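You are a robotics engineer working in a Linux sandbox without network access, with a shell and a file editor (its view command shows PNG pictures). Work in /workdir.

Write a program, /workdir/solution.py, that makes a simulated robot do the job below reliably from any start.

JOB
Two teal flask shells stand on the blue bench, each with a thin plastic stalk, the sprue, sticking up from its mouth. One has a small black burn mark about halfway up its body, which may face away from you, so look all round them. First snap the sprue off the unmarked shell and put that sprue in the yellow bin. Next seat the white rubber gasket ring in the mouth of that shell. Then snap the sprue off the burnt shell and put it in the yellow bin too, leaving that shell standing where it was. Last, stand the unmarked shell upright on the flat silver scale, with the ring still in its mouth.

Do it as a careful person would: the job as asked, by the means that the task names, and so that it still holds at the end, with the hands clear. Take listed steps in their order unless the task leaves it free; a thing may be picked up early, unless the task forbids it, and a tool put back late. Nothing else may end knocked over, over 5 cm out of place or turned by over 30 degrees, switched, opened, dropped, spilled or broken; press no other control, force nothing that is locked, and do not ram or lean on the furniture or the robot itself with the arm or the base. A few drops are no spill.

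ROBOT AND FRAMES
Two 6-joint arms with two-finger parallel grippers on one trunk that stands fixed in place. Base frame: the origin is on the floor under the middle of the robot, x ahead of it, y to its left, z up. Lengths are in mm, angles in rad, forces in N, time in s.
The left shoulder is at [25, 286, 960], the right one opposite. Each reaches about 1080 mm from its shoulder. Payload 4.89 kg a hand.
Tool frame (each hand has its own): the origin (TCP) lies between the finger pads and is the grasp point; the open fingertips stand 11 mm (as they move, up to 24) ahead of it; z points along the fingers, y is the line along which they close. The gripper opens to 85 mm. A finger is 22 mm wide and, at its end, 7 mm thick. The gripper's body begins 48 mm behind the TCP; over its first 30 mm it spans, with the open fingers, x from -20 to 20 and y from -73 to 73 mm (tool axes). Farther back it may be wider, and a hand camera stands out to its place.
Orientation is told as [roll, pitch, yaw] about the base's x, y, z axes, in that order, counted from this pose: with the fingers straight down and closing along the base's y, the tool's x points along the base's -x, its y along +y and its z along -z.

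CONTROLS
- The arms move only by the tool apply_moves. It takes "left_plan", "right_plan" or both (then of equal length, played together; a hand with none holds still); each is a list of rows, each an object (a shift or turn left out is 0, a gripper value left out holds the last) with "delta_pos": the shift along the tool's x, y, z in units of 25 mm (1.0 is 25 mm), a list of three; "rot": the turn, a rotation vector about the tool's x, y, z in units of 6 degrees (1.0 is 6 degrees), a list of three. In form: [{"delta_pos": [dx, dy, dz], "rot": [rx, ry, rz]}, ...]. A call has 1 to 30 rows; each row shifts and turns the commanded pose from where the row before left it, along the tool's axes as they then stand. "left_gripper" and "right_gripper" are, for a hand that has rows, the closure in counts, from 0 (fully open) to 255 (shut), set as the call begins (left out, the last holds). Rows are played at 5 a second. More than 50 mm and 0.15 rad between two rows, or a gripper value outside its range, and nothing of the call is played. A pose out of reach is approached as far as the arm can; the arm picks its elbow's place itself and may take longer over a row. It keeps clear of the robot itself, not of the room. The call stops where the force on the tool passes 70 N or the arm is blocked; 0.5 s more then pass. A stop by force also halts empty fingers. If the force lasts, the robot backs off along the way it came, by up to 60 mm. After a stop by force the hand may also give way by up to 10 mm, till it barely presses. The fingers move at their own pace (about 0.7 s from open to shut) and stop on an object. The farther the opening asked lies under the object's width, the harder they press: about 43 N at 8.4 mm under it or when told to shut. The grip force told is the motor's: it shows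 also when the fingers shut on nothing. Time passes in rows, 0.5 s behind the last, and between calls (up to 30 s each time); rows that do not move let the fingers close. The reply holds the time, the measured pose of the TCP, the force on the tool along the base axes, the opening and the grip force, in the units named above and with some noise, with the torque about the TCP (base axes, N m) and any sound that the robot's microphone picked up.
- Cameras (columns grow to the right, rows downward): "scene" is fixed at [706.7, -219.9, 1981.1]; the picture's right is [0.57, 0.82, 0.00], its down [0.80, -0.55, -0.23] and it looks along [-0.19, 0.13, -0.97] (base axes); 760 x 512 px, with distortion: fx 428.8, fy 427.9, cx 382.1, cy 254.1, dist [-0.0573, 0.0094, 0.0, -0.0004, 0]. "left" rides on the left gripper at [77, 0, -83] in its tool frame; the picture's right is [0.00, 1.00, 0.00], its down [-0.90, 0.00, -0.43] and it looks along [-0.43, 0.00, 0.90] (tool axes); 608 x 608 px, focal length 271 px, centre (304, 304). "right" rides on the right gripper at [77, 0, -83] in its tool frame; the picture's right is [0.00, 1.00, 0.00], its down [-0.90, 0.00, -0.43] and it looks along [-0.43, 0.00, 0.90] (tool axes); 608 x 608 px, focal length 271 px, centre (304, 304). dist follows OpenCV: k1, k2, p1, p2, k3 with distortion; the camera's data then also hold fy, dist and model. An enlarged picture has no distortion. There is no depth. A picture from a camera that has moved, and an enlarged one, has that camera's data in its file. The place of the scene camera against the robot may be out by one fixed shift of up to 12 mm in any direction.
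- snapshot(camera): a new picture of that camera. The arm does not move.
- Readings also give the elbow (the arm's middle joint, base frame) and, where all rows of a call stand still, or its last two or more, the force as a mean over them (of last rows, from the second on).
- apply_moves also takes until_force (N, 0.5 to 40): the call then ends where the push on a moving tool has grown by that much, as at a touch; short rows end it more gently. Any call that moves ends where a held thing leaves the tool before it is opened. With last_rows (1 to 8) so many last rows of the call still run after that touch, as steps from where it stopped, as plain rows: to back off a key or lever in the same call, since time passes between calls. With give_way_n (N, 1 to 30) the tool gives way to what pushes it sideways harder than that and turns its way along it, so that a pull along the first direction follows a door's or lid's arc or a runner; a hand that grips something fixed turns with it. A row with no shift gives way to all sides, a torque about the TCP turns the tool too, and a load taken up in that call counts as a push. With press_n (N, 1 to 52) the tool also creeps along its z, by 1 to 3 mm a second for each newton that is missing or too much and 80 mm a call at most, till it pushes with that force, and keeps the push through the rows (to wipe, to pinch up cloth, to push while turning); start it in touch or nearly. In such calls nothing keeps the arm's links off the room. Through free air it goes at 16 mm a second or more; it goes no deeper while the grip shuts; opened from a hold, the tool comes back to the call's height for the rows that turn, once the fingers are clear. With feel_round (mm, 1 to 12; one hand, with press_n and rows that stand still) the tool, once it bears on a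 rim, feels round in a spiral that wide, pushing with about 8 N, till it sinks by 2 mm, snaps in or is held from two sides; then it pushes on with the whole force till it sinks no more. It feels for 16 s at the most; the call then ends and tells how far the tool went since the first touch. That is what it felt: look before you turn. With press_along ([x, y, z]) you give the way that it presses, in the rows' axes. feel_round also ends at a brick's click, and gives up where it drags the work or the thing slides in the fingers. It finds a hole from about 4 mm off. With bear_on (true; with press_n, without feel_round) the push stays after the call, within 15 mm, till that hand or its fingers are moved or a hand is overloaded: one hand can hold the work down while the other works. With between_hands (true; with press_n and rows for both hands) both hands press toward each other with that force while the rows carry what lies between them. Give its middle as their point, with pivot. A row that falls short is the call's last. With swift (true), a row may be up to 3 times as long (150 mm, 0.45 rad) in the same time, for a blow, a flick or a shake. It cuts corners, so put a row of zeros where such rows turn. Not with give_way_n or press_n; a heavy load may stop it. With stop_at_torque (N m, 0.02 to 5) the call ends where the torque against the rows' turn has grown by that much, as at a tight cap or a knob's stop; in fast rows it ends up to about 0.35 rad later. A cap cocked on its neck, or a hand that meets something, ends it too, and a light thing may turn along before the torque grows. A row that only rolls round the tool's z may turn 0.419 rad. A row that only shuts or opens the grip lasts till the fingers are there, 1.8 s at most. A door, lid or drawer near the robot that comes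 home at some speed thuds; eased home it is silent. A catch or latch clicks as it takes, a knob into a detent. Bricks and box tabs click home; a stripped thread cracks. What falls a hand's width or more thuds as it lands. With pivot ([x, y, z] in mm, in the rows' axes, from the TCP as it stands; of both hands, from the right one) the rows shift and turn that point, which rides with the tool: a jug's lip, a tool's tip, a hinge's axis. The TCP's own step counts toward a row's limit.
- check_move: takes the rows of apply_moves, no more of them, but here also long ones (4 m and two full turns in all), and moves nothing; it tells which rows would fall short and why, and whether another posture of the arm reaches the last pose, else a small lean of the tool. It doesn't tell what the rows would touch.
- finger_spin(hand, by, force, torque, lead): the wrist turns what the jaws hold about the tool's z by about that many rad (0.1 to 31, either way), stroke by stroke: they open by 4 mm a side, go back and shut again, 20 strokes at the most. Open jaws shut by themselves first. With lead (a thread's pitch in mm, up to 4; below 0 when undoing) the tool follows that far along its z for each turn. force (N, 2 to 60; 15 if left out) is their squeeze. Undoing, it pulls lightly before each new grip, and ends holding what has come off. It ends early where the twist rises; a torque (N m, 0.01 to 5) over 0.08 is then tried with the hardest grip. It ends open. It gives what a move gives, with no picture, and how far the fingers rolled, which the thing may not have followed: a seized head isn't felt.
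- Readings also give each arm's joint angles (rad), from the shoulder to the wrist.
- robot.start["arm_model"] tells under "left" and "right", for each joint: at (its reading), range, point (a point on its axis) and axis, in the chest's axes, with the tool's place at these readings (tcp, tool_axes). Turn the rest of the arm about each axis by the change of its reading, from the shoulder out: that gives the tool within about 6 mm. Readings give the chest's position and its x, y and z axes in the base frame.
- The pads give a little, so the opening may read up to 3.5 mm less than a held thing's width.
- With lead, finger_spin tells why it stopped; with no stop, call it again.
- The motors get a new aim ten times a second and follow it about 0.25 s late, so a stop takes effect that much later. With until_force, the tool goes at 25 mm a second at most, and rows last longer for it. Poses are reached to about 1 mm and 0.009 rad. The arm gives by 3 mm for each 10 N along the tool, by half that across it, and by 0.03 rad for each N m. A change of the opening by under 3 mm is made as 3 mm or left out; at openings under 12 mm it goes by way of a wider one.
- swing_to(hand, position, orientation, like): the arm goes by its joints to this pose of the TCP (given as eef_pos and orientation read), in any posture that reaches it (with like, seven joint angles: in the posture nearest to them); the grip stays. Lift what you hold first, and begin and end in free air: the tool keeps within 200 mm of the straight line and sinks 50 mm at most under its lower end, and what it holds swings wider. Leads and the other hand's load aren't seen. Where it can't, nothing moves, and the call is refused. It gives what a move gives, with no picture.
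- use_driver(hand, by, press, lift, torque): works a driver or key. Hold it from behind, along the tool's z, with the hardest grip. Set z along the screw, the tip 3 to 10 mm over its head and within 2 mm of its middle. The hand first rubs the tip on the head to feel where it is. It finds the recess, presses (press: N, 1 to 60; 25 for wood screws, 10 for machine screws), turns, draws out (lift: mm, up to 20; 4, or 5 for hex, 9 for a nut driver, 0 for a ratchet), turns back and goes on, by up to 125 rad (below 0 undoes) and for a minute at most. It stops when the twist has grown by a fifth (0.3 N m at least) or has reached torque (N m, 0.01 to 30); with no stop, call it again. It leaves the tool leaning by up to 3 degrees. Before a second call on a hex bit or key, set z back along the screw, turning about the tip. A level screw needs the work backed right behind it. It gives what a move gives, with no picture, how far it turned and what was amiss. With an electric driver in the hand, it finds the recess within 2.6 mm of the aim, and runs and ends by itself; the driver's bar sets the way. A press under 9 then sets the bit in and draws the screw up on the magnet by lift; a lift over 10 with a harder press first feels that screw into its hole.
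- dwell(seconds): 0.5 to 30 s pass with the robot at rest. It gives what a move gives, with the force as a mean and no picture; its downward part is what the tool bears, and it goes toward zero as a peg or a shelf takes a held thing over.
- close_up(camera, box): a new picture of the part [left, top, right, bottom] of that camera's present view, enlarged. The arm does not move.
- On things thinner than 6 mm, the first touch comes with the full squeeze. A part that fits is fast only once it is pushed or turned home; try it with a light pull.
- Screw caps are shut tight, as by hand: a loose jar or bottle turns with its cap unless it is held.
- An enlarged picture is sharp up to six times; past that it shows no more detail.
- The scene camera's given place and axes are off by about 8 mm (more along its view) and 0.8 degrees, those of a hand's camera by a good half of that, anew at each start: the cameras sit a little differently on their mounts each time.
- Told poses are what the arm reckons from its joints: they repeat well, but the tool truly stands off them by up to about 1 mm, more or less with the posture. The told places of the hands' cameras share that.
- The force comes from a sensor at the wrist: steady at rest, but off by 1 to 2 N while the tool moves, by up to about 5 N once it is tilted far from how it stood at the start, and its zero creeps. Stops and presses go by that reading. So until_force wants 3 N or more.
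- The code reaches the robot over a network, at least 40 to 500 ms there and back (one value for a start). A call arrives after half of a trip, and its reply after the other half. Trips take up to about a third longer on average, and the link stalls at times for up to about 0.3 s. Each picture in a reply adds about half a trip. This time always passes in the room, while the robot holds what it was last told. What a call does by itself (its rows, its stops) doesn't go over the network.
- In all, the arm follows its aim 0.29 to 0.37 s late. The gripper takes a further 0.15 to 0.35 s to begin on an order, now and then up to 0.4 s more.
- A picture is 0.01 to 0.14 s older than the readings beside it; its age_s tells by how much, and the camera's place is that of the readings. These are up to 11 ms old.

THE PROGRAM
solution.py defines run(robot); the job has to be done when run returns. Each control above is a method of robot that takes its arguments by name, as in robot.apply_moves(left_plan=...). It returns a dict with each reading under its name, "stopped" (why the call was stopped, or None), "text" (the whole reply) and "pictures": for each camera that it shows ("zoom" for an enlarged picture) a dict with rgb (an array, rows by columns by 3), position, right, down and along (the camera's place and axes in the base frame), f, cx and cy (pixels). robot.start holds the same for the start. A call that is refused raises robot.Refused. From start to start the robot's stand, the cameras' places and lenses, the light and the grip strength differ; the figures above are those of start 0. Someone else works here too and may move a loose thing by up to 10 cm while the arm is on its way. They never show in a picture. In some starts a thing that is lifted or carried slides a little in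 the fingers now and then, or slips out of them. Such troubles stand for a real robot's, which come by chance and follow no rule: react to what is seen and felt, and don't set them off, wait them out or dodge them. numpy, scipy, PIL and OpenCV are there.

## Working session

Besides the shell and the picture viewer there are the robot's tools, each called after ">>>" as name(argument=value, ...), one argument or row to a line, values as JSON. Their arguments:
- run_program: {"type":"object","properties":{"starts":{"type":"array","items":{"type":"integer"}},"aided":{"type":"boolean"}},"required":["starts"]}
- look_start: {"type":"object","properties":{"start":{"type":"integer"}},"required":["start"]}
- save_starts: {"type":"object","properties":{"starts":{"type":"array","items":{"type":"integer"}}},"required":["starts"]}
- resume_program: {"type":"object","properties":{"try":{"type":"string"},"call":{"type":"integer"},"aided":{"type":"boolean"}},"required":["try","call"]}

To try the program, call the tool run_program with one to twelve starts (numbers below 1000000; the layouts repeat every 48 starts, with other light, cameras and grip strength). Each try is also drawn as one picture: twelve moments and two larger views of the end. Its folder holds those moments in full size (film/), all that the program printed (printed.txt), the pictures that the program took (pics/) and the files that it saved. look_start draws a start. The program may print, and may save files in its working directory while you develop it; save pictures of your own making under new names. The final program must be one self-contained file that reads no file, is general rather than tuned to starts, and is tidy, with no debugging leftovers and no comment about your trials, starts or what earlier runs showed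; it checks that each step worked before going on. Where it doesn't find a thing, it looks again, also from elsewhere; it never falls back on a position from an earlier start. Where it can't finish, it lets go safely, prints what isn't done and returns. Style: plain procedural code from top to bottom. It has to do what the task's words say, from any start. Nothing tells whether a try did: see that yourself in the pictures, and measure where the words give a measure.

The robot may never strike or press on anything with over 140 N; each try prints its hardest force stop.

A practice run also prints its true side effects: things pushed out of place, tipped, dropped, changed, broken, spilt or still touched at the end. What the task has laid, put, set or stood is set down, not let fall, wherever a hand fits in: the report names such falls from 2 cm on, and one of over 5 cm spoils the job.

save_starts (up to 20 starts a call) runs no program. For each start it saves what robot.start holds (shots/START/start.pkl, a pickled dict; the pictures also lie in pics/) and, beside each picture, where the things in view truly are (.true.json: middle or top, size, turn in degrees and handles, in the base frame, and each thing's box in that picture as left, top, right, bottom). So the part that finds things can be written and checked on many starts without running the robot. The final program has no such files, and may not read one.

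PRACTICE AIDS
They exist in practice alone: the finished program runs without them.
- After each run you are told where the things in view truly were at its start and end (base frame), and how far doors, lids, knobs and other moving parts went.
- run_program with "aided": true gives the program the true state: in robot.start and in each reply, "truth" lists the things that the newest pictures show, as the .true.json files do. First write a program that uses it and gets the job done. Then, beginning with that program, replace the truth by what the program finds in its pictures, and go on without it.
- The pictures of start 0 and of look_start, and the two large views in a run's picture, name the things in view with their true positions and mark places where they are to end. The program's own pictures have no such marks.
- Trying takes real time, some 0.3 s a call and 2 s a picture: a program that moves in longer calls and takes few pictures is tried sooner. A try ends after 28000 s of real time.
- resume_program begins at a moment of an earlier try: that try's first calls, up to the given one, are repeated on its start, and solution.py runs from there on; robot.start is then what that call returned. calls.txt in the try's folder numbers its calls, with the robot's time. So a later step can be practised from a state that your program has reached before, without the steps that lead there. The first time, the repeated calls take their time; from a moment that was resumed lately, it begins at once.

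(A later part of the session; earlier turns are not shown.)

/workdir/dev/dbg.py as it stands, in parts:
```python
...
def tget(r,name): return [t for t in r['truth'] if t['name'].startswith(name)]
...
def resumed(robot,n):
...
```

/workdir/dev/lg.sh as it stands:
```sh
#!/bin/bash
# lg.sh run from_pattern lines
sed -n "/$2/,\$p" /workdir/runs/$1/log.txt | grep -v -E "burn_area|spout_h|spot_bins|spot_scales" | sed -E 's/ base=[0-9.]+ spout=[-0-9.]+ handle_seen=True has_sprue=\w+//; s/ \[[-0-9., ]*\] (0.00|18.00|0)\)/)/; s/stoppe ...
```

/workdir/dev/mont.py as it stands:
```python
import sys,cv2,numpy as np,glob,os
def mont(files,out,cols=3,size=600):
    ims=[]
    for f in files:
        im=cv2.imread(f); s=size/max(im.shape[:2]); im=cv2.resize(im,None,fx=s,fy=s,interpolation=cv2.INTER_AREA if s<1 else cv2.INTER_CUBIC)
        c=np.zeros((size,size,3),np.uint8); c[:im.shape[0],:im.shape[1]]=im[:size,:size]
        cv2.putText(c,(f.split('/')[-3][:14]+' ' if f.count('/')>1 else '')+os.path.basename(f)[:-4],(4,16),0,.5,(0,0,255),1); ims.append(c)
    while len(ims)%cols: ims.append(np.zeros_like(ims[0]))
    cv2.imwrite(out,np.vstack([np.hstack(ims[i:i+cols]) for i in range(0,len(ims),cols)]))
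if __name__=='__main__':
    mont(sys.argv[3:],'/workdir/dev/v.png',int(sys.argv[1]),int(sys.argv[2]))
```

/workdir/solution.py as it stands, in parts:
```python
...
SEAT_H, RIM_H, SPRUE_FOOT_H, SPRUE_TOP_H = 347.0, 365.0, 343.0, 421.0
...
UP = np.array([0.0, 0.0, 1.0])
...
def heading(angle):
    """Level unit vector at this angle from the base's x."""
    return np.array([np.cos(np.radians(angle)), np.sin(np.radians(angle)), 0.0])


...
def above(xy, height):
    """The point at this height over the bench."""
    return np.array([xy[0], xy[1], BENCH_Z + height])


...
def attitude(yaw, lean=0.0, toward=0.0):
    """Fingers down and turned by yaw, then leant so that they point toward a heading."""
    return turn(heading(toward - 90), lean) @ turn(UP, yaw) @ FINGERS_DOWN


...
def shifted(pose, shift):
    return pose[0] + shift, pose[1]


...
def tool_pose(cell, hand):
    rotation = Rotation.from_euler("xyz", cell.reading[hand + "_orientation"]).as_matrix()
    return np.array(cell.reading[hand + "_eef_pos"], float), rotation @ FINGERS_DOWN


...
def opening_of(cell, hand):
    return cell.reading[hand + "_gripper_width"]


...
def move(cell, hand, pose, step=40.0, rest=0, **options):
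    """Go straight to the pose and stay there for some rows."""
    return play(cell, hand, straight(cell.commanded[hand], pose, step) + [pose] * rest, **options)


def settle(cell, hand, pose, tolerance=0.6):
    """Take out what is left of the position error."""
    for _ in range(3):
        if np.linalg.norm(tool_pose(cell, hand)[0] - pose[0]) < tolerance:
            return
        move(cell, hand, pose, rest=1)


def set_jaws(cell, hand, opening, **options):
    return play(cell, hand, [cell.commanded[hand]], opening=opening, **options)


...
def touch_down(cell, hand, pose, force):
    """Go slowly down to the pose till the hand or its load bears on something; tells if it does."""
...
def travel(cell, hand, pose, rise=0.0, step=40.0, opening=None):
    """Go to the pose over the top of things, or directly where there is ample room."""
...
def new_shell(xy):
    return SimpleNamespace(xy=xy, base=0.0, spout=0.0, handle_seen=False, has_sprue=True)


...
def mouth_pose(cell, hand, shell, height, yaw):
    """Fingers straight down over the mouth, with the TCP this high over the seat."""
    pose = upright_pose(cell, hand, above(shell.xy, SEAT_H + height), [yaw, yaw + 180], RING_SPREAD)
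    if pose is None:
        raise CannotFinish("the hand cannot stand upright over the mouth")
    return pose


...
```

```bash
cd /workdir; dev/lg.sh 036_start34 " trim(" 50; for s in 30 35 36 37 38; do echo $s; dev/lg.sh 036_start$s "ring_on_fingers" 60 | grep -E "truth gasket|gasket_fit|across|is_seated|press_ring|lay_ring" | sed -n 3,14p | cut -c1-130; done
```

```text
 184.2 c78 trim({xy=[584.4, 200.1]}) -> None
 188.0 c80 find(left shell 555.00 [584.4, 200.1] 347.00) -> {xy=[584.0, 200.7] yaw=0 score=0.62}
 188.0 c81 measure_mouth(left) -> {xy=[584.1, 200.7] radius=27.00}
 188.0 c81 gasket_fit({xy=[584.1, 200.7] radius=27.00}) -> {cover=0.00 xy=[584.7, 199.3] radius=28.42 misfit=1.36}
 188.0 c81 is_seated({xy=[584.1, 200.7] radius=27.00}) -> False
 188.0 c81 gasket_fit({xy=[584.1, 200.7] radius=27.00}) -> {cover=0.00 xy=[584.7, 199.3] radius=28.42 misfit=1.36}
 188.0 c81 across_bore({xy=[584.1, 200.7] radius=27.00}) -> None
 193.7 c83 spot_rings(pic ((750.00,0.00),(330.00,720.00))) -> ({xy=[652.5, 427.5] yaw=0 score=0.48})
 198.4 c85 spot_rings(pic ([652.5, 427.5],(335.25,335.25))) -> ({xy=[648.8, 401.2] yaw=0 score=0.66})
 198.4 c85 find(left ring 555.00 None) -> {xy=[648.8, 401.2] yaw=0 score=0.66}
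 202.3 c87 spot_rings(pic ([648.8, 401.2],(55,55))) -> ({xy=[650.8, 400.2] yaw=0 score=0.62})
 212.1 c92 !! ['touch 5
 218.0 c95    truth gasket ring [651.0, 401.0, 757.0] None None
 219.9 c95 take_ring(left ([650.5, 401.2, 743.0],M) 39.00) -> None
 219.9 c95 pick_up_ring(left) -> None
 219.9 c96 ring_on_fingers(pic ([650.8, 401.1, 778.1],M)) -> True
 219.9 c97    truth gasket ring [652.0, 401.0, 1210.0] None None
 224.1 c98    truth gasket ring [662.0, 200.0, 1172.0] None None
 227.0 c99 find(left shell 555.00 [584.1, 200.7] 347.00) -> {xy=[583.7, 201.3] yaw=0 score=0.61}
 227.0 c100 measure_mouth(left) -> {xy=[584.2, 200.6] radius=27.02}
 227.0 c101    truth gasket ring [662.0, 201.0, 1210.0] None None
 230.0 c102    truth gasket ring [583.0, 202.0, 1106.0] None None
 238.2 c104 ring_on_fingers(pic ([584.2, 200.2, 1127.4],M)) -> True
 238.2 c105    truth gasket ring [584.0, 202.0, 1092.0] None None
 240.3 c106    truth gasket ring [583.0, 201.0, 1077.0] None None
 248.7 c108 lay_ring(left {xy=[584.2, 200.6]}) -> None
 252.5 c111 find(left shell 555.00 [584.2, 200.6] 347.00) -> {xy=[579.8, 202.2] yaw=0 score=0.67}
 252.5 c112 measure_mouth(left) -> {xy=[578.7, 202.4] radius=25.89}
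 252.5 c112 gasket_fit({xy=[578.7, 202.4] radius=25.89}) -> {cover=1.00 xy=[579.1, 202.3] radius=31.61 misfit=0.41}
 252.5 c112 is_seated({xy=[578.7, 202.4] radius=25.89}) -> False
 252.5 c112 gasket_fit({xy=[578.7, 202.4] radius=25.89}) -> {cover=1.00 xy=[579.1, 202.3] radius=31.61 misfit=0.41}
 252.5 c112 across_bore({xy=[578.7, 202.4] radius=25.89}) -> None
 257.5 c114    truth gasket ring [581.0, 200.0, 1074.0] None None
 264.8 c117    truth gasket ring [583.0, 200.0, 1067.0] None None
 267.1 c118    truth untrimmed flask shell [587.0, 176.0, 903.0] -90.0 0
 267.1 c118    truth gasket ring [586.0, 200.0, 1069.0] None None
 275.0 c122    truth gasket ring [586.0, 200.0, 1066.0] None None
 281.3 c125    truth gasket ring [586.0, 201.0, 1062.0] None None
 288.8 c128    truth untrimmed flask shell [587.0, 175.0, 901.0] -90.0 0
 288.8 c128    truth gasket ring [587.0, 198.0, 1059.0] None None
 291.3 c129    truth untrimmed flask shell [587.0, 176.0, 903.0] -90.0 0
 291.3 c129    truth gasket ring [566.0, 187.0, 726.0] None None
 292.7 c130    truth gasket ring [566.0, 187.0, 723.0] None None
 299.0 c133    truth untrimmed flask shell [588.0, 176.0, 903.0] -90.0 0
 300.4 c133 press_ring(left {xy=[584.2, 200.6]}) -> None
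 304.2 c136 find(left shell 555.00 [584.2, 200.6] 347.00) -> {xy=[586.8, 202.2] yaw=0 score=0.62}
 304.2 c137 measure_mouth(left) -> {xy=[587.4, 200.8] radius=27.05}
 304.2 c137 gasket_fit({xy=[587.4, 200.8] radius=27.05}) -> {cover=0.00 xy=[586.9, 199.0] radius=28.36 misfit=1.77}
 304.2 c137 is_seated({xy=[587.4, 200.8] radius=27.05}) -> False
 304.2 c137 gasket_fit({xy=[587.4, 200.8] radius=27.05}) -> {cover=0.00 xy=[586.9, 199.0] radius=28.36 misfit=1.77}
30
 215.0 c97    truth gasket ring [662.0, 199.0, 1210.0] None None
 217.8 c98    truth gasket ring [585.0, 199.0, 1107.0] None None
 225.9 c101    truth gasket ring [584.0, 200.0, 1093.0] None None
 227.9 c102    truth gasket ring [584.0, 200.0, 1078.0] None None
 236.3 c104 lay_ring(left {xy=[584.7, 199.8]}) -> None
 240.8 c108 gasket_fit({xy=[582.1, 200.2] radius=27.32}) -> {cover=1.00 xy=[582.3, 199.9] radius=32.91 misfit=0.14}
 240.8 c108 is_seated({xy=[582.1, 200.2] radius=27.32}) -> False
 240.8 c108 gasket_fit({xy=[582.1, 200.2] radius=27.32}) -> {cover=1.00 xy=[582.3, 199.9] radius=32.91 misfit=0.14}
 240.8 c108 across_bore({xy=[582.1, 200.2] radius=27.32}) -> None
 245.6 c110    truth gasket ring [584.0, 200.0, 1076.0] None None
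 256.5 c116    truth gasket ring [585.0, 200.0, 1074.0] None None
 265.0 c120    truth gasket ring [587.0, 199.0, 1073.0] None None
35
 198.6 c103    truth gasket ring [712.0, 199.0, 1210.0] None None
 200.6 c104    truth gasket ring [636.0, 200.0, 1106.0] None None
 210.7 c109    truth gasket ring [635.0, 199.0, 1094.0] None None
 212.1 c110    truth gasket ring [635.0, 200.0, 1077.0] None None
 218.8 c112 lay_ring(left {xy=[635.2, 199.9]}) -> None
 222.8 c116 gasket_fit({xy=[635.5, 196.8] radius=26.95}) -> {cover=1.00 xy=[635.3, 197.1] radius=32.41 misfit=0.51}
 222.8 c116 is_seated({xy=[635.5, 196.8] radius=26.95}) -> False
 222.8 c116 gasket_fit({xy=[635.5, 196.8] radius=26.95}) -> {cover=1.00 xy=[635.3, 197.1] radius=32.41 misfit=0.51}
 222.8 c116 across_bore({xy=[635.5, 196.8] radius=26.95}) -> None
 228.0 c119    truth gasket ring [635.0, 198.0, 1076.0] None None
 229.9 c120    truth gasket ring [635.0, 201.0, 1077.0] None None
 234.2 c122    truth gasket ring [636.0, 201.0, 1074.0] None None
36
 184.1 c103    truth gasket ring [712.0, 250.0, 1209.0] None None
 185.5 c104    truth gasket ring [636.0, 251.0, 1106.0] None None
 192.9 c107    truth gasket ring [634.0, 250.0, 1093.0] None None
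 194.1 c108    truth gasket ring [635.0, 250.0, 1076.0] None None
 197.3 c109    truth gasket ring [635.0, 250.0, 1081.0] None None
 200.2 c110 lay_ring(left {xy=[635.3, 250.0]}) -> None
 203.2 c114 gasket_fit({xy=[635.6, 250.0] radius=27.02}) -> {cover=1.00 xy=[635.4, 249.8] radius=33.20 misfit=0.17}
 203.2 c114 is_seated({xy=[635.6, 250.0] radius=27.02}) -> False
 203.2 c114 gasket_fit({xy=[635.6, 250.0] radius=27.02}) -> {cover=1.00 xy=[635.4, 249.8] radius=33.20 misfit=0.17}
 203.2 c114 across_bore({xy=[635.6, 250.0] radius=27.02}) -> None
 214.6 c121    truth gasket ring [635.0, 250.0, 1073.0] None None
 245.1 c139 press_ring(left {xy=[635.3, 250.0]}) -> None
37
 183.5 c101    truth gasket ring [711.0, 151.0, 1210.0] None None
 185.0 c102    truth gasket ring [636.0, 151.0, 1106.0] None None
 191.3 c104    truth gasket ring [635.0, 151.0, 1094.0] None None
 192.5 c105    truth gasket ring [635.0, 150.0, 1077.0] None None
 195.8 c106    truth gasket ring [635.0, 151.0, 1080.0] None None
 198.8 c107 lay_ring(left {xy=[635.1, 150.7]}) -> None
 201.8 c111 gasket_fit({xy=[635.4, 152.6] radius=27.53}) -> {cover=1.00 xy=[635.4, 152.3] radius=33.26 misfit=0.20}
 201.8 c111 is_seated({xy=[635.4, 152.6] radius=27.53}) -> False
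 201.8 c111 gasket_fit({xy=[635.4, 152.6] radius=27.53}) -> {cover=1.00 xy=[635.4, 152.3] radius=33.26 misfit=0.20}
 201.8 c111 across_bore({xy=[635.4, 152.6] radius=27.53}) -> None
 208.6 c116    truth gasket ring [636.0, 150.0, 1078.0] None None
 215.7 c120    truth gasket ring [635.0, 150.0, 1073.0] None None
38
 225.9 c101    truth gasket ring [712.0, 201.0, 1210.0] None None
 228.9 c102    truth gasket ring [636.0, 201.0, 1107.0] None None
 238.7 c106    truth gasket ring [635.0, 201.0, 1094.0] None None
 240.7 c107    truth gasket ring [636.0, 200.0, 1077.0] None None
 244.4 c108    truth gasket ring [636.0, 201.0, 1080.0] None None
 248.4 c109 lay_ring(left {xy=[635.3, 200.2]}) -> None
 253.1 c113 gasket_fit({xy=[635.4, 202.1] radius=27.07}) -> {cover=1.00 xy=[635.5, 202.0] radius=32.66 misfit=0.17}
 253.1 c113 is_seated({xy=[635.4, 202.1] radius=27.07}) -> False
 253.1 c113 gasket_fit({xy=[635.4, 202.1] radius=27.07}) -> {cover=1.00 xy=[635.5, 202.0] radius=32.66 misfit=0.17}
 253.1 c113 across_bore({xy=[635.4, 202.1] radius=27.07}) -> None
 258.2 c115    truth gasket ring [636.0, 200.0, 1077.0] None None
 265.2 c118    truth gasket ring [635.0, 201.0, 1073.0] None None
```

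```bash
cd /workdir; ls runs/036_start34/pics | grep png | sed -n 24,40p | tr '\n' ' '; cat runs/036_start34/pics/*_zoom.true.json 2>/dev/null | head -c 300; z=$(ls runs/036_start34/pics/*_zoom.png | tail -4); echo $z; python3 dev/mont.py 4 400 $z
```

```text
064_left.png 069_zoom.png 088_left.png 099_left.png 100_zoom.png 102_left.png 103_zoom.png 105_scene.png 107_left.png 109_left.png 110_zoom.png 120_left.png 123_left.png 124_zoom.png 129_left.png 137_left.png 138_zoom.png runs/036_start34/pics/110_zoom.png runs/036_start34/pics/124_zoom.png runs/036_start34/pics/138_zoom.png runs/036_start34/pics/167_zoom.png
```

View /workdir/dev/v.png

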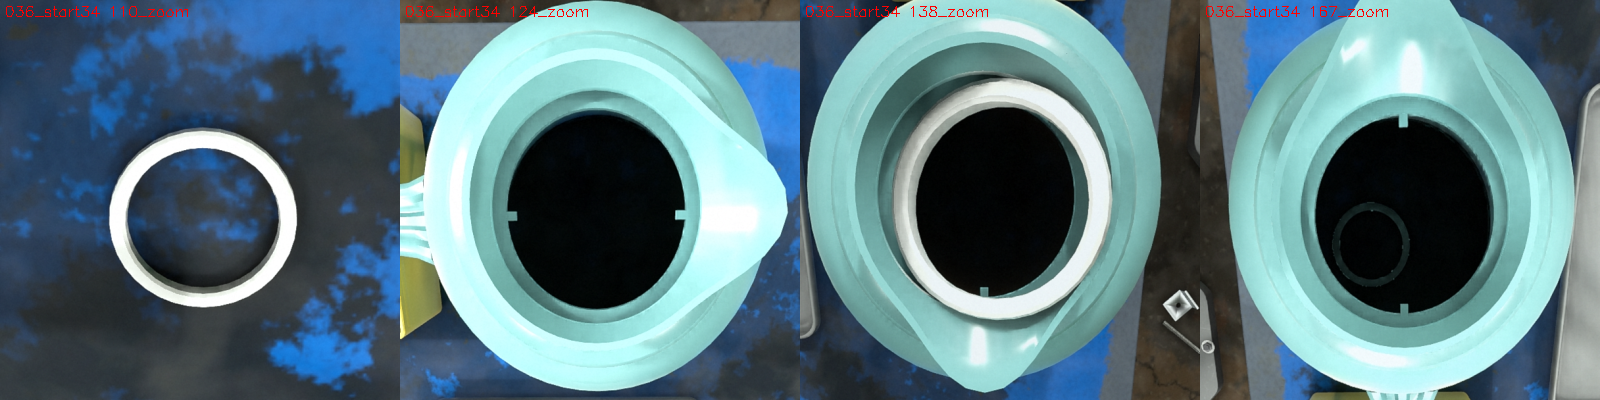

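```bash
cd /workdir; ls dev; grep -l -i -E "ring" dev/e*.py | tr '\n' ' '; for r in runs/00* runs/01*; do [ -f $r/printed.txt ] && echo $r $(wc -l < $r/printed.txt) $(grep -c -i ring $r/printed.txt); done | awk '$3>0'; grep -n -i "wall" dev/*.py | head
```

```text
data.py
dbg.py
e1.py
e10.py
e11.py
e12.py
e13.py
e14.py
e15.py
e16.py
e17.py
e18.py
e19.py
e2.py
e3.py
e4.py
e5.py
e6.py
e7.py
e8.py
e9.py
f1.py
kin.py
last.sh
lg.sh
lib0.py
m0.png
m1.png
m2.png
m3.png
mont.py
pick.py
rect.py
side.py
src_ctx4
t1.py
t2.py
t3.py
t4.py
t5.py
t6.py
t7.py
t8.py
trace.py
v.png
v1.py
v10.py
v11.py
v12.py
v2.py
v3.py
v4.py
v5.py
v6.py
v7.py
v8.py
v9.py
dev/e10.py dev/e12.py dev/e13.py dev/e15.py dev/e16.py dev/e18.py dev/e5.py dev/e6.py dev/e9.py runs/004_start0 29 1
runs/008_start0 34 1
runs/013_start0 39 1
runs/014_start0 36 19
runs/015_start0 18 12
runs/018_start1 9 3
runs/018_start2 9 3
runs/018_start3 9 3
runs/018_start4 9 3
runs/018_start6 9 3
runs/018_start7 9 3
```

```bash
cd /workdir; cat dev/e5.py | cut -c1-200 | head -50; cut -c1-170 runs/014_start0/printed.txt | head -36; cat runs/03[1-4]_start30/printed.txt | cut -c1-140 | head -50
```

```text
def cnt(w): return int(round(255*(1-w/85)))
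def run(robot):
    note(robot.start);sync()
    L,R='left','right'
    h,y,press,tilt=L,150,4,45
    Rl=aim(0,tilt); pl=np.array([585,y,1118.])
    go(robot,h,[480,y,1260],Rl,grip=150)
    go(robot,h,pl-Rl[:,2]*70,Rl,grip=150)
    go(robot,h,pl,Rl,step=20); show(h)
    grip(robot,h,255); show(h,'gripped')
    pl[2]-=press
    go(robot,h,pl,Rl,hold=3); show(h,'press')
    for a in (1,2,3,4,6,8):
        r=go(robot,h,*turn(pl,Rl,[585,y,1064-press],[1,0,0],a),hold=3); show(h,f'bend{a}')
        if 'pop' in r['text']: break
    tr(robot.snapshot(camera=h),('untri','sprue'))
    go(robot,h,pl+[0,0,10],Rl,hold=3); show(h,'lift')
    go(robot,h,pl+[0,0,80],hold=3); show(h,'lift')
    tr(robot.snapshot(camera=h),('untri','sprue'))
    go(robot,h,[590,-100,1150],aim(0,0))
    go(robot,R,[480,-330,1150],aim(90,70)); show(R); robot.snapshot(camera=R)
    go(robot,R,[340,-300,1300],aim(0,0))
    go(robot,h,[595,-100,900],aim(0,0)); robot.snapshot(camera=h)
    go(robot,h,[595,-100,800],aim(0,0)); show(h)
    go(robot,h,[595,-100,750],aim(0,0),until_force=4); show(h); tr(robot.snapshot(camera=h),('sprue','sample'))
    grip(robot,h,cnt(25),3); tr(robot.snapshot(camera=h),('sprue','sample'))
    go(robot,h,[595,-100,1200],aim(0,0))
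    go(robot,h,[650,350,1200],aim(0,0),grip=cnt(16))
    go(robot,h,[650,350,830],aim(0,0)); r=robot.snapshot(camera=h); zoom(robot,h,r['pictures'][h],[650,350,725],80)
    go(robot,h,[650,350,760],aim(0,0),hold=2); show(h,'over ring')
    go(robot,h,[650,350,735],aim(0,0),until_force=4); show(h,'touch')
    p,_=pose(h)
    go(robot,h,p+[0,0,1.5],hold=3); show(h,'up')
    for w in (28,32,36,40,45):
        grip(robot,h,cnt(w),3); show(h,f'open{w}')
    tr(robot.snapshot(camera=h),('gasket r',))
    go(robot,h,[650,350,800],step=10); show(h); r=robot.snapshot(camera=h); tr(r,('gasket r',))
touch      l t 120.7 [585.3, 149.9, 1103.3] [0.0, -0.001, 1.566] F [-1.4, -0.1, 0.8] T [0.02, -0.16, 0.0] w 41.6 0.0 ['stopped in row 12 (left hand): the force on the too
      ring ([585.0, 150.0, 1079.0], [1081.0, 1081.0, 1079.0, 1079.0], 1086.0) [[585.0, 149.0, 1067.0]]
push3      l t 122.6 [585.4, 149.9, 1101.3] [-0.002, -0.001, 1.566] F [-0.7, 0.0, 3.1] T [0.0, -0.11, 0.01] w 41.6 0.0 
      ring ([585.0, 150.0, 1078.0], [1077.0, 1081.0, 1077.0, 1080.0], 1086.0) [[585.0, 149.0, 1067.0]]
push6      l t 124.5 [585.2, 150.0, 1097.7] [-0.002, -0.001, 1.566] F [-0.3, -0.3, 1.7] T [-0.09, -0.1, -0.01] w 41.6 0.0 
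      ring ([585.0, 150.0, 1076.0], [1072.0, 1081.0, 1071.0, 1077.0], 1086.0) [[585.0, 150.0, 1067.0]]
push9      l t 126.3 [584.8, 149.6, 1096.5] [-0.004, -0.002, 1.566] F [-1.7, -0.1, 5.3] T [-0.1, -0.16, -0.01] w 41.6 0.0 
      ring ([585.0, 150.0, 1073.0], [1071.0, 1078.0, 1071.0, 1071.0], 1085.0) [[585.0, 149.0, 1067.0]]
push12     l t 128.2 [584.9, 149.3, 1094.8] [-0.005, -0.003, 1.566] F [-1.5, -0.4, 8.0] T [0.05, -0.15, -0.01] w 41.6 0.0 
      ring ([585.0, 150.0, 1073.0], [1070.0, 1077.0, 1071.0, 1071.0], 1085.0) [[585.0, 149.0, 1067.0]]
push15     l t 130.1 [585.7, 149.4, 1091.3] [-0.004, -0.002, 1.566] F [-0.5, 0.2, 6.9] T [0.02, -0.08, 0.01] w 42.5 0.4 
      ring ([584.0, 149.0, 1072.0], [1068.0, 1073.0, 1069.0, 1070.0], 1084.0) [[585.0, 149.0, 1067.0]]
push18     l t 132.0 [585.9, 149.4, 1087.8] [-0.002, -0.002, 1.566] F [0.2, 1.0, 5.0] T [-0.07, 0.03, 0.0] w 42.9 0.0 
      ring ([584.0, 150.0, 1071.0], [1070.0, 1073.0, 1073.0, 1069.0], 1084.0) [[585.0, 149.0, 1067.0]]
push21     l t 133.8 [585.3, 149.8, 1084.5] [0.0, 0.0, 1.573] F [-0.9, 0.9, 4.8] T [-0.1, -0.05, -0.05] w 42.9 0.0 
      ring ([585.0, 150.0, 1070.0], [1072.0, 1074.0, 1073.0, 1070.0], 1083.0) [[585.0, 149.0, 1067.0]]
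      ring ([585.0, 151.0, 1093.0], [1093.0, 1092.0, 1092.0, 1090.0], 1100.0) [[585.0, 149.0, 1067.0]]
touch      l t 142.7 [585.5, 150.0, 1101.8] [-0.003, 0.0, 0.001] F [-0.8, 0.0, 1.5] T [0.06, -0.13, 0.01] w 41.6 0.1 ['stopped in row 13 (left hand): the force on the too
      ring ([586.0, 143.0, 1071.0], [1085.0, 1064.0, 1059.0, 1081.0], 1088.0) [[585.0, 148.0, 1067.0]]
push4      l t 144.5 [584.9, 149.7, 1100.6] [0.0, -0.002, 0.002] F [-0.4, 1.6, 5.2] T [0.2, -0.08, -0.01] w 41.6 0.5 
      ring ([586.0, 144.0, 1070.0], [1082.0, 1061.0, 1058.0, 1079.0], 1085.0) [[585.0, 147.0, 1067.0]]
push8      l t 146.4 [584.8, 150.4, 1098.0] [0.005, -0.002, 0.002] F [-0.8, 3.3, 10.1] T [0.33, -0.06, -0.01] w 42.0 1.7 
      ring ([586.0, 145.0, 1067.0], [1078.0, 1059.0, 1056.0, 1078.0], 1082.0) [[585.0, 148.0, 1066.0]]
push12     l t 148.3 [585.0, 150.7, 1096.0] [0.01, -0.003, 0.002] F [-0.9, 4.8, 14.8] T [0.38, -0.04, -0.03] w 42.5 2.6 
      ring ([586.0, 145.0, 1065.0], [1077.0, 1057.0, 1054.0, 1076.0], 1081.0) [[585.0, 148.0, 1065.0]]
      ring ([591.0, 140.0, 1078.0], [1090.0, 1061.0, 1066.0, 1095.0], 1104.0) [[586.0, 152.0, 1067.0]]
touch      l t 155.5 [585.0, 149.4, 1105.9] [0.002, 0.0, 0.784] F [-0.3, -0.2, 0.5] T [0.08, -0.02, -0.02] w 41.6 0.1 ['stopped in row 11 (left hand): the force on the to
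      ring ([591.0, 141.0, 1071.0], [1086.0, 1061.0, 1064.0, 1087.0], 1093.0) [[588.0, 149.0, 1068.0]]
push4      l t 157.4 [584.9, 149.2, 1103.1] [0.002, 0.0, 0.784] F [-1.6, 0.1, 2.7] T [0.03, -0.14, -0.02] w 41.6 0.0 
      ring ([592.0, 140.0, 1070.0], [1087.0, 1061.0, 1054.0, 1084.0], 1092.0) [[589.0, 149.0, 1068.0]]
push8      l t 159.2 [584.7, 150.0, 1102.3] [0.005, 0.0, 0.784] F [-2.0, 2.1, 7.4] T [-0.01, 0.03, -0.04] w 42.0 0.5 
      ring ([592.0, 140.0, 1068.0], [1086.0, 1059.0, 1055.0, 1082.0], 1092.0) [[588.0, 149.0, 1068.0]]
push12     l t 161.1 [585.1, 149.9, 1098.7] [0.009, 0.0, 0.784] F [-3.1, 1.8, 10.9] T [0.17, 0.14, 0.01] w 42.0 1.1 
      ring ([593.0, 140.0, 1065.0], [1083.0, 1055.0, 1057.0, 1083.0], 1088.0) [[588.0, 149.0, 1066.0]]
      ring ([589.0, 142.0, 1078.0], [1093.0, 1067.0, 1068.0, 1095.0], 1102.0) [[583.0, 154.0, 1067.0]]
    [('untri', [583.0, 130.0, 903.0], -90.0, 0, [720.0, 1085.0]), ('sprue', [548.0, -117.0, 727.0], 176.0, 90, [723.0, 732.0]), ('gaske', [589.0, 142.0, 1078.0], None, No
W41 p1 [(41, 3)] held 19 tilt 0 | tcp 40 F2 ring 20/1 => off 1 z 13 tilt 1
W39 p0 [(39, 3)] held 20 tilt 1 | tcp 39 F1 ring 19/1 => off 1 z 10 tilt 10
not lifted [ 578.  196. 1076.]
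W41 p0 [(41, 8)] held 20 tilt 0 | tcp 39 F3 ring 19/1 => off 4 z 11 tilt 12
W41 p0 [(41, 8), (37, 6)] held 19 tilt 0 | tcp 38 F3 ring 20/3 | tcp 33 F3 ring 16/7 => off 5 z 7 tilt 25
W39 p0 [(39, 8)] held 20 tilt 0 | tcp 24 F6 ring 9/9 => off 1 z 13 tilt 3
W41 p0 [(41, 14)] held 20 tilt 0 | tcp 23 F5 ring 10/13 => off 0 z 8 tilt 9
W39 p0 [(39, 14)] held 20 tilt 0 | tcp 22 F3 ring 9/14 => off 1 z 8 tilt 11
W41 p0 [(41, 22)] held 20 tilt 1 | tcp 25 F6 ring 10/10 => off 1 z 11 tilt 9
W39 p0 [(39, 10)] held 19 tilt 1 | tcp 25 F5 ring 10/9 => off 2 z 11 tilt 10
      pressed off 0 z 4 tilt 1
   not lifted [ 587.  203. 1071.] 0
   not lifted [ 587.  203. 1071.] 0
   not lifted [ 587.  203. 1071.] 0
   not lifted [ 587.  203. 1071.] 0
W39 p0 [(39, 10)] held 21 tilt 1 | tcp 25 F4 ring 10/7 => off 1 z 10 tilt 9
W39 p0 [(39, 10)] held 21 tilt 0 | tcp 25 F6 ring 9/7 => off 1 z 11 tilt 10
W39 p0 [(39, 10)] held 20 tilt 2 | tcp 23 F2 ring 10/18 => off 3 z 10 tilt 13
W39 p0 [(39, 10)] held 20 tilt 2 | tcp 25 F5 ring 11/9 => off 1 z 10 tilt 11
W39 p0 [(39, 10)] held 21 tilt 1 | tcp 25 F5 ring 10/8 => off 1 z 11 tilt 7
W39 p0 [(39, 10)] held 19 tilt 0 | tcp 25 F5 ring 11/8 => off 2 z 11 tilt 10
W39 p0 [(39, 10)] held 20 tilt 0 | tcp 23 F3 ring 7/3 => off 1 z 6 tilt 9
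   not lifted [ 600.  207. 1083.] 31
W39 p0 [(39, 10)] held 21 tilt 2 | tcp 24 F6 ring 10/8 => off 1 z 8 tilt 10
   not lifted [ 587.  202. 1076.] 8
   not lifted [ 601.  208. 1084.] 31
   not lifted [ 595.  213. 1080.] 26
   not lifted [ 592.  209. 1078.] 27
```

```bash
cd /workdir; cat > dev/e20.py <<'EOF'
def run(robot):
    cell=resumed(robot,30); h='left'
    A=new_shell(np.array([586.,200.])); A.spout=90; A.has_sprue=False; cell.shells=[A]; cell.parked={'right'}
    R=attitude(0); rng=np.random.default_rng(SEED); out=heading(90)
    def st():
        r=robot.snapshot(camera=h); t=tget(r,'gasket r')[0]; s=[x for x in tget(r,'shell') if x['top'][1]>0]
        if s: A.xy=np.array(s[0]['top'][:2])
        z=[c[2] for c in t['corners']]
        return np.array(t['centre']),int(max(z)-min(z))
    def Z(): return round(cell.reading[h+'_eef_pos'][2]-1067)
    def pick(c,z,W):
        g=(above(c,z)+28.6*out,R)
        top=shifted(g,35*UP); travel(cell,h,top,rise=30,opening=16); settle(cell,h,top)
        move(cell,h,g,step=10,rest=1,until_force=6)
        set_jaws(cell,h,W,in_touch=True)
        move(cell,h,top,step=10)
    ring=np.array([650.,400])
    for W,gz,low in PLAN:
        pick(ring+rng.normal(0,.7,2),gz,W); c,tilt=st(); p=tool_pose(cell,h)[0]
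        o=f'W{W} gz{gz} w{opening_of(cell,h)} held {np.round(c-p).tolist()} tilt {tilt}'
        off=1.0*heading(rng.uniform(0,360))[:2]
        pose=(above(A.xy+off,SEAT_H+gz+low)+28.6*out,R); top=shifted(pose,30*UP)
        travel(cell,h,top,step=30); settle(cell,h,top); move(cell,h,shifted(pose,12*UP),step=8)
        move(cell,h,pose,step=2,until_force=4,in_touch=True); c,tilt=st()
        o+=f' | tcp {Z()} F{cell.reading[h+"_ft_force"]} ring {np.round(c-above(A.xy,347)).tolist()}/{tilt}'
        robot.close_up(camera=h,box=[150,200,450,500])
        set_jaws(cell,h,13,in_touch=True); move(cell,h,top,step=10); c,tilt=st()
        print(o,f'=> {np.round(c-above(A.xy,347)).tolist()} tilt {tilt}')
        if c[2]<1060: return
        pick(c[:2],c[2]-720+23,0); c,tilt=st()
        if c[2]<1092: print('not lifted',c); return
        g=(above([650,400],27)+28.6*out,R); travel(cell,h,shifted(g,35*UP),rise=30,step=35); move(cell,h,g,step=8,until_force=6)
        set_jaws(cell,h,16); move(cell,h,shifted(g,60*UP),step=15); c,tilt=st(); ring=c[:2]
        if c[2]>726: print('stuck',c); return
SEED=3
PLAN=[(0,26,10),(0,26,7),(0,27,7),(3,26,7)]
EOF
cat src/{a_head,b_arm,c_look,d_find,e_job}.py dev/dbg.py dev/e20.py > solution.py
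```

```text
(no output)
```

>>> resume_program(
  try="030_start30",
  call=80,
  aided=true,
)

```text
start 30: the program ran to its end; ended at 250 s after 30 calls; force stops 0; side effects: ring is still touched; picture: runs/037_start30/film.png
truly, at the start (base frame, mm): untrimmed flask shell middle [585.0, 176.0, 903.0], turned -90.0 degrees; sprue middle [585.0, 200.0, 1102.0], turned -90.0 degrees; sample bin middle [580.0, -50.0, 782.0], turned 0.0 degrees; gasket ring middle [650.0, 400.0, 723.0]; shell top [585.0, 200.0, 1067.0], turned -90.0 degrees; flask shell with a black burn mark middle [585.0, -324.0, 903.0], turned -90.0 degrees; sprue middle [585.0, -300.0, 1102.0], turned -90.0 degrees; bench scale middle [840.0, -190.0, 729.0], turned -90.0 degrees
truly, at the end (base frame, mm): untrimmed flask shell middle [586.0, 176.0, 903.0], turned -91.0 degrees; sprue middle [543.0, -67.0, 727.0], turned 178.0 degrees; sample bin middle [580.0, -50.0, 782.0], turned 0.0 degrees; gasket ring middle [654.0, 417.0, 758.0]; shell top [586.0, 200.0, 1067.0], turned -91.0 degrees; flask shell with a black burn mark middle [585.0, -324.0, 903.0], turned -90.0 degrees; sprue middle [585.0, -300.0, 1102.0], turned -90.0 degrees; bench scale middle [840.0, -190.0, 729.0], turned -90.0 degrees; white rag middle [745.0, 612.0, 724.0], its own corners [[758.0, 694.0, 728.0], [802.0, 549.0, 722.0], [718.0, 539.0, 724.0], [683.0, 662.0, 723.0]], 91% lying open; gasket tray middle [815.0, 170.0, 731.0], turned -90.0 degrees; power switch of the foil press middle [934.0, 255.0, 785.0], turned to 90.0 degrees (shut 0.0, open 90.0); heat switch of the foil press middle [934.0, 185.0, 785.0], turned to 90.0 degrees (shut 0.0, open 90.0); dwell switch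 of the foil press middle [934.0, 115.0, 785.0], turned to 0.0 degrees (shut 0.0, open 90.0)
truly, parts that move: power switch of the foil press turns from 0 (shut) to 90 (open) degrees: 90 at the start, 90 to 90 on the way, 90 at the end; heat switch of the foil press turns from 0 (shut) to 90 (open) degrees: 90 at the start, 90 to 90 on the way, 90 at the end; dwell switch of the foil press turns from 0 (shut) to 90 (open) degrees: 0 at the start, 0 to 0 on the way, 0 at the end; stamp button of the foil press slides from 0 (shut) to 6 (open) mm: -0 at the start, -0 to -0 on the way, -0 at the end; heated die of the foil press slides from 0 (shut) to 56 (open) mm: -0 at the start, -0 to -0 on the way, -0 at the end
W0 gz26 w2.4 held [-1.0, -25.0, -32.0] tilt 16 | tcp 42 F[0.2, -0.4, 1.9] ring [0.0, 2.0, 13.0]/14 => [-1.0, 9.0, 24.0] tilt 28
stuck [655. 417. 758.]
```

```bash
cd /workdir; ls runs/037_start30/pics | grep png | tr '\n' ' '; python3 dev/mont.py 4 400 $(ls runs/037_start30/pics/*.png | tail -7)
```

```text
106_left.png 115_left.png 122_left.png 123_zoom.png 127_left.png 134_left.png 141_left.png 
```

View /workdir/dev/v.png

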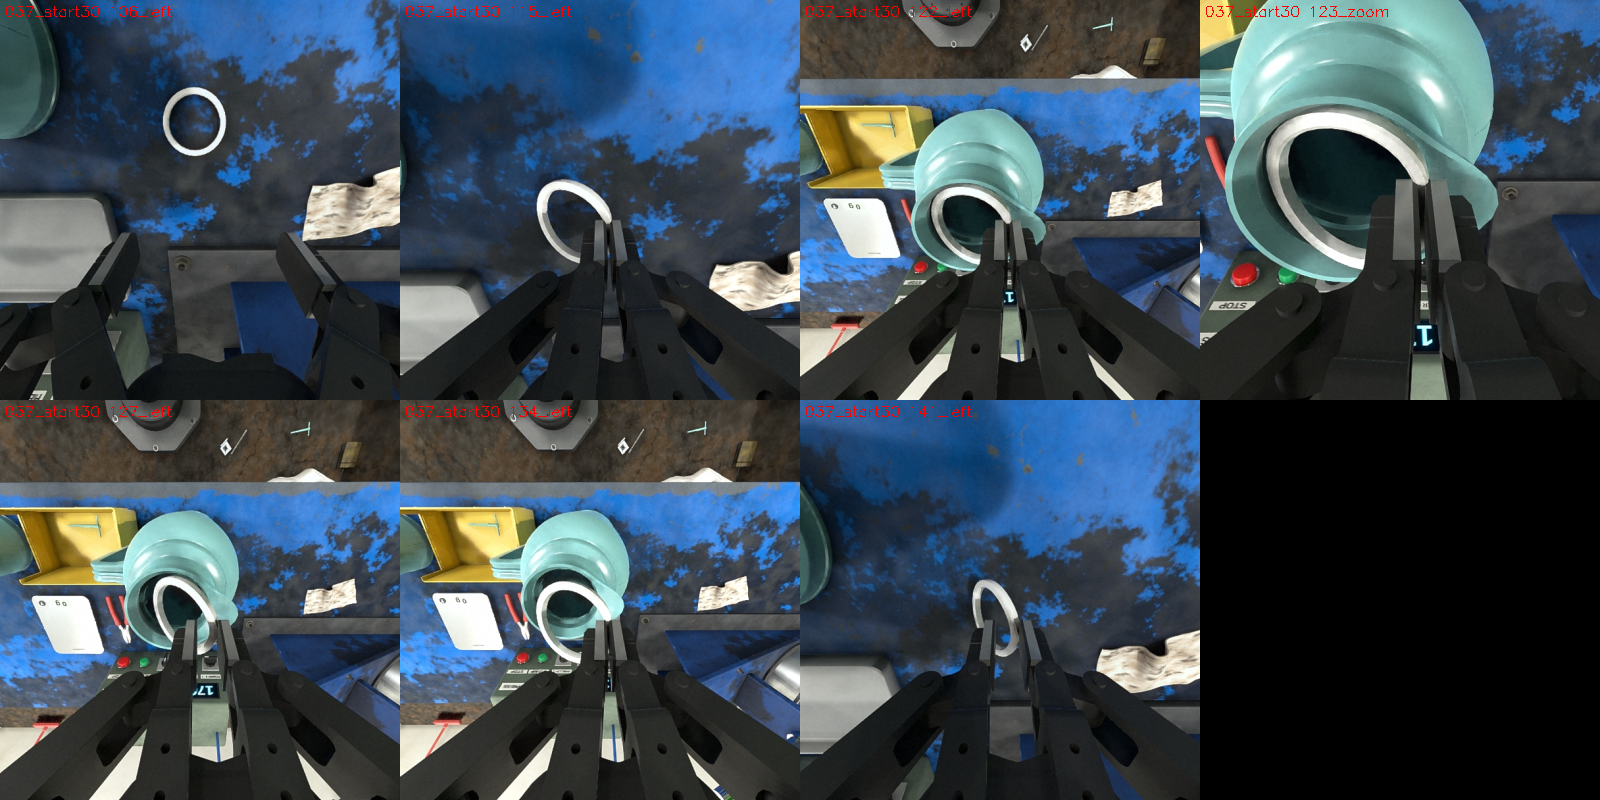

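```bash
cd /workdir; cat > dev/e21.py <<'EOF'
def run(robot):
    cell=resumed(robot,30); h='left'
    A=new_shell(np.array([586.,200.])); A.spout=90; A.has_sprue=False; cell.shells=[A]; cell.parked={'right'}
    R=attitude(90); rng=np.random.default_rng(SEED)
    def st():
        r=robot.snapshot(camera=h); t=tget(r,'gasket r')[0]; s=[x for x in tget(r,'shell') if x['top'][1]>0]
        if s: A.xy=np.array(s[0]['top'][:2])
        z=[c[2] for c in t['corners']]
        return np.array(t['centre']),int(max(z)-min(z))
    def Z(): return round(cell.reading[h+'_eef_pos'][2]-1067)
    def rel(c): return ','.join(f'{v:.0f}' for v in c-above(A.xy,347))
    def pick(g,W):
        top=shifted(g,35*UP); travel(cell,h,top,rise=30,opening=18); settle(cell,h,top)
        move(cell,h,g,step=10,rest=1,until_force=6)
        for w in (32,W): set_jaws(cell,h,w,in_touch=True)
        move(cell,h,top,step=10)
    ring=np.array([650.,400])
    for W,offx,steps,release in PLAN:
        pick((above(ring+rng.normal(0,1,2),23),R),W)
        off=np.array([offx,rng.normal(0,1)]); o=f'W{W} off{np.round(off,1).tolist()}'
        pose=(above(A.xy+off,SEAT_H),R); top=shifted(pose,60*UP)
        travel(cell,h,top,step=30); settle(cell,h,top); move(cell,h,shifted(pose,47*UP),step=8)
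        for z in steps:
            move(cell,h,shifted(pose,z*UP),step=2,until_force=20,in_touch=True); c,tilt=st()
            o+=f' | {Z()} F{cell.reading[h+"_ft_force"][2]:.0f} {rel(c)}/{tilt}'
        if release: set_jaws(cell,h,22,in_touch=True)
        move(cell,h,top,step=10); c,tilt=st()
        print(o,f'=> {rel(c)}/{tilt}')
        if c[2]<1060: return
        if c[2]<1092: pick(mouth_pose(cell,h,A,20,90),45); c,tilt=st()
        if c[2]<1092: print('not lifted',rel(c),tilt); return
        g=(above([650,400],23),R); travel(cell,h,shifted(g,35*UP),rise=30,step=35); move(cell,h,shifted(g,3*UP),step=8,until_force=6)
        set_jaws(cell,h,0); move(cell,h,g,until_force=8); move(cell,h,shifted(g,60*UP),step=15); c,tilt=st(); ring=c[:2]
        if c[2]>726: print('stuck',c); return
SEED=3
S=(23,20,17,14)
PLAN=[(39,0,S,0),(39,1.5,S,0),(41,1.5,S,0),(41,-1.5,S,0),(39,-1.5,S,0),(43,1.5,S,0),(39,1.5,S,1)]
EOF
cat src/{a_head,b_arm,c_look,d_find,e_job}.py dev/dbg.py dev/e21.py > solution.py
```

```text
(no output)
```

>>> resume_program(
  try="030_start30",
  call=80,
  aided=true,
)

```text
start 30: the program ran to its end; ended at 314 s after 62 calls; force stops 0; side effects: none; picture: runs/038_start30/film.png
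truly, at the start (base frame, mm): untrimmed flask shell middle [585.0, 176.0, 903.0], turned -90.0 degrees; sprue middle [585.0, 200.0, 1102.0], turned -90.0 degrees; sample bin middle [580.0, -50.0, 782.0], turned 0.0 degrees; gasket ring middle [650.0, 400.0, 723.0]; shell top [585.0, 200.0, 1067.0], turned -90.0 degrees; flask shell with a black burn mark middle [585.0, -324.0, 903.0], turned -90.0 degrees; sprue middle [585.0, -300.0, 1102.0], turned -90.0 degrees; bench scale middle [840.0, -190.0, 729.0], turned -90.0 degrees
truly, at the end (base frame, mm): untrimmed flask shell middle [586.0, 183.0, 903.0], turned -91.0 degrees; sprue middle [543.0, -67.0, 727.0], turned 178.0 degrees; sample bin middle [580.0, -50.0, 782.0], turned 0.0 degrees; gasket ring middle [605.0, 203.0, 1086.0]; shell top [587.0, 207.0, 1067.0], turned -91.0 degrees; flask shell with a black burn mark middle [585.0, -324.0, 903.0], turned -90.0 degrees; sprue middle [585.0, -300.0, 1102.0], turned -90.0 degrees; bench scale middle [840.0, -190.0, 729.0], turned -90.0 degrees
truly, parts that move: power switch of the foil press turns from 0 (shut) to 90 (open) degrees: 90 at the start, 90 to 90 on the way, 90 at the end; heat switch of the foil press turns from 0 (shut) to 90 (open) degrees: 90 at the start, 90 to 90 on the way, 90 at the end; dwell switch of the foil press turns from 0 (shut) to 90 (open) degrees: 0 at the start, 0 to 0 on the way, 0 at the end; stamp button of the foil press slides from 0 (shut) to 6 (open) mm: -0 at the start, -0 to -0 on the way, -0 at the end; heated die of the foil press slides from 0 (shut) to 56 (open) mm: -0 at the start, -0 to -0 on the way, -0 at the end
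W39 off[0.0, 0.4] | 24 F5 0,-2,4/32 | 21 F5 0,-2,2/28 | 20 F9 0,-3,-1/34 | 16 F6 0,-4,-4/26 => 0,-10,31/22
W39 off[1.5, -0.2] | 26 F5 1,0,10/9 | 22 F5 1,0,9/8 | 19 F4 0,0,6/6 | 15 F2 1,0,4/4 => 8,-1,8/28
not lifted 18,-4,19 20
```

```bash
cd /workdir; cat > dev/e22.py <<'EOF'
def run(robot):
    cell=resumed(robot,30); h='left'
    A=new_shell(np.array([586.,200.])); A.spout=90; A.has_sprue=False; cell.shells=[A]; cell.parked={'right'}
    R=attitude(0); rng=np.random.default_rng(SEED); out=heading(90)
    def st():
        r=robot.snapshot(camera=h); t=tget(r,'gasket r')[0]
        z=[c[2] for c in t['corners']]
        return np.array(t['centre']),int(max(z)-min(z))
    ring=np.array([650.,400])
    for W,gz in PLAN:
        g=(above(ring+rng.normal(0,.7,2),gz)+28.0*out,R)
        top=shifted(g,35*UP); travel(cell,h,top,rise=30,opening=16); settle(cell,h,top)
        move(cell,h,g,step=10,rest=1)
        set_jaws(cell,h,W,in_touch=True); w=opening_of(cell,h),cell.reading[h+'_grip_force']
        move(cell,h,top,step=10)
        c,tilt=st(); p=tool_pose(cell,h)[0]
        o=f'W{W} gz{gz} w{w} held {np.round(c-p).tolist()} tilt {tilt}'
        move(cell,h,shifted(top,np.array([0,-60,100]))); move(cell,h,top); c,tilt=st(); o+=f' later {np.round(c-p).tolist()} {tilt}'
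        move(cell,h,shifted(g,2*UP),step=10)
        set_jaws(cell,h,14); move(cell,h,top,step=10); c,tilt=st(); print(o,'released',c[2])
        if c[2]>726:
            set_jaws(cell,h,0); touch_down(cell,h,shifted(g,-8*UP),8); move(cell,h,top,step=10); c,tilt=st()
            if c[2]>726: return
        ring=c[:2]
SEED=3
PLAN=[(7,25),(6,25),(5,25),(4,25),(3,25),(6,26.5),(5,26.5),(4,26.5)]
EOF
cat src/{a_head,b_arm,c_look,d_find,e_job}.py dev/dbg.py dev/e22.py > solution.py
```

```text
(no output)
```

>>> resume_program(
  try="030_start30",
  call=80,
  aided=true,
)

```text
start 30: the program ran to its end; ended at 312 s after 68 calls; force stops 0; side effects: ring is still touched; picture: runs/039_start30/film.png
truly, at the start (base frame, mm): untrimmed flask shell middle [585.0, 176.0, 903.0], turned -90.0 degrees; sprue middle [585.0, 200.0, 1102.0], turned -90.0 degrees; sample bin middle [580.0, -50.0, 782.0], turned 0.0 degrees; gasket ring middle [650.0, 400.0, 723.0]; shell top [585.0, 200.0, 1067.0], turned -90.0 degrees; flask shell with a black burn mark middle [585.0, -324.0, 903.0], turned -90.0 degrees; sprue middle [585.0, -300.0, 1102.0], turned -90.0 degrees; bench scale middle [840.0, -190.0, 729.0], turned -90.0 degrees
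truly, at the end (base frame, mm): untrimmed flask shell middle [586.0, 176.0, 903.0], turned -91.0 degrees; sprue middle [543.0, -67.0, 727.0], turned 178.0 degrees; sample bin middle [580.0, -50.0, 782.0], turned 0.0 degrees; gasket ring middle [651.0, 407.0, 741.0]; shell top [586.0, 200.0, 1067.0], turned -91.0 degrees; flask shell with a black burn mark middle [585.0, -324.0, 903.0], turned -90.0 degrees; sprue middle [585.0, -300.0, 1102.0], turned -90.0 degrees; bench scale middle [840.0, -190.0, 729.0], turned -90.0 degrees; white rag middle [745.0, 612.0, 724.0], its own corners [[758.0, 694.0, 728.0], [802.0, 549.0, 722.0], [718.0, 539.0, 724.0], [683.0, 662.0, 723.0]], 91% lying open; gasket tray middle [815.0, 170.0, 731.0], turned -90.0 degrees; power switch of the foil press middle [934.0, 255.0, 785.0], turned to 90.0 degrees (shut 0.0, open 90.0); heat switch of the foil press middle [934.0, 185.0, 785.0], turned to 90.0 degrees (shut 0.0, open 90.0); dwell switch of the foil press middle [934.0, 115.0, 785.0], turned to 0.0 degrees (shut 0.0, open 90.0)
truly, parts that move: power switch of the foil press turns from 0 (shut) to 90 (open) degrees: 90 at the start, 90 to 90 on the way, 90 at the end; heat switch of the foil press turns from 0 (shut) to 90 (open) degrees: 90 at the start, 90 to 90 on the way, 90 at the end; dwell switch of the foil press turns from 0 (shut) to 90 (open) degrees: 0 at the start, 0 to 0 on the way, 0 at the end; stamp button of the foil press slides from 0 (shut) to 6 (open) mm: -0 at the start, -0 to -0 on the way, -0 at the end; heated die of the foil press slides from 0 (shut) to 56 (open) mm: -0 at the start, -0 to -0 on the way, -0 at the end
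W7 gz25 w(6.8, 0.4) held [0.0, -23.0, -34.0] tilt 19 later [0.0, -22.0, -33.0] 19 released 723.0
W6 gz25 w(6.0, 0.5) held [-0.0, -24.0, -33.0] tilt 16 later [-0.0, -24.0, -32.0] 15 released 723.0
W5 gz25 w(5.2, 3.8) held [1.0, -24.0, -32.0] tilt 15 later [1.0, -24.0, -32.0] 15 released 723.0
W4 gz25 w(5.6, 2.7) held [1.0, -23.0, -38.0] tilt 21 later [1.0, -23.0, -39.0] 20 released 740.0
```

```bash
cd /workdir; cat > dev/e20.py <<'EOF'
def run(robot):
    cell=resumed(robot,30); h='left'
    A=new_shell(np.array([586.,200.])); A.spout=90; A.has_sprue=False; cell.shells=[A]; cell.parked={'right'}
    R=attitude(0); rng=np.random.default_rng(SEED); out=heading(90)
    def st():
        r=robot.snapshot(camera=h); t=tget(r,'gasket r')[0]; s=[x for x in tget(r,'shell') if x['top'][1]>0]
        if s: A.xy=np.array(s[0]['top'][:2])
        C=np.array(t['corners']); cell.C=C
        return np.array(t['centre']),int(np.ptp(C[:,2]))
    def rel(c): return ','.join(f'{v:.0f}' for v in c-above(A.xy,347))
    def Z(): return round(cell.reading[h+'_eef_pos'][2]-1067-24)
    def pick(g,W):
        top=shifted(g,35*UP); travel(cell,h,top,rise=30,opening=16); settle(cell,h,top)
        move(cell,h,g,step=10,rest=1,until_force=6)
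        set_jaws(cell,h,W,in_touch=True)
        move(cell,h,top,step=10)
    ring=np.array([650.,400])
    for W,gz,R0,steps in PLAN:
        pick((above(ring+rng.normal(0,.7,2),gz)+28*out,R),W); c,tilt=st(); p=tool_pose(cell,h)[0]
        off=1.0*heading(rng.uniform(0,360))[:2]
        o=f'W{W} R{R0} off{np.round(off,1).tolist()} held {np.round(c-p)[1:].tolist()}/{tilt}'
        pose=(above(A.xy+off,SEAT_H+24)+R0*out,R); top=shifted(pose,55*UP)
        travel(cell,h,top,step=30); settle(cell,h,top); move(cell,h,shifted(pose,32*UP),step=8)
        for z in steps:
            stop=move(cell,h,shifted(pose,z*UP),step=2,until_force=5,in_touch=True)[1]; c,tilt=st()
            o+=f' | {Z()} F{cell.reading[h+"_ft_force"][2]:.0f} {rel(c)}/{tilt}'
            if stop: break
        robot.close_up(camera=h,box=[150,200,450,500]); low=cell.commanded[h]
        set_jaws(cell,h,13,in_touch=True); move(cell,h,top,step=10); c,tilt=st()
        robot.close_up(camera=h,box=[150,150,450,450])
        print(o,f'=> {rel(c)}/{tilt}')
        if c[2]<1060: return
        pick(shifted(low,3*out+UP),6); c,tilt=st()
        if c[2]<1092: print('not lifted',rel(c),tilt); return
        g=(above([650,400],27)+28.6*out,R); travel(cell,h,shifted(g,35*UP),rise=30,step=35); move(cell,h,g,step=8,until_force=6)
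        set_jaws(cell,h,16); move(cell,h,shifted(g,60*UP),step=15); c,tilt=st(); ring=c[:2]
        if c[2]>726: print('stuck',c); return
SEED=3
S=(20,15,11,7)
PLAN=[(6,25,24,S),(6,25,22,S),(6,25,26,S),(6,25,24,S)]
EOF
cat src/{a_head,b_arm,c_look,d_find,e_job}.py dev/dbg.py dev/e20.py > solution.py
```

```text
(no output)
```

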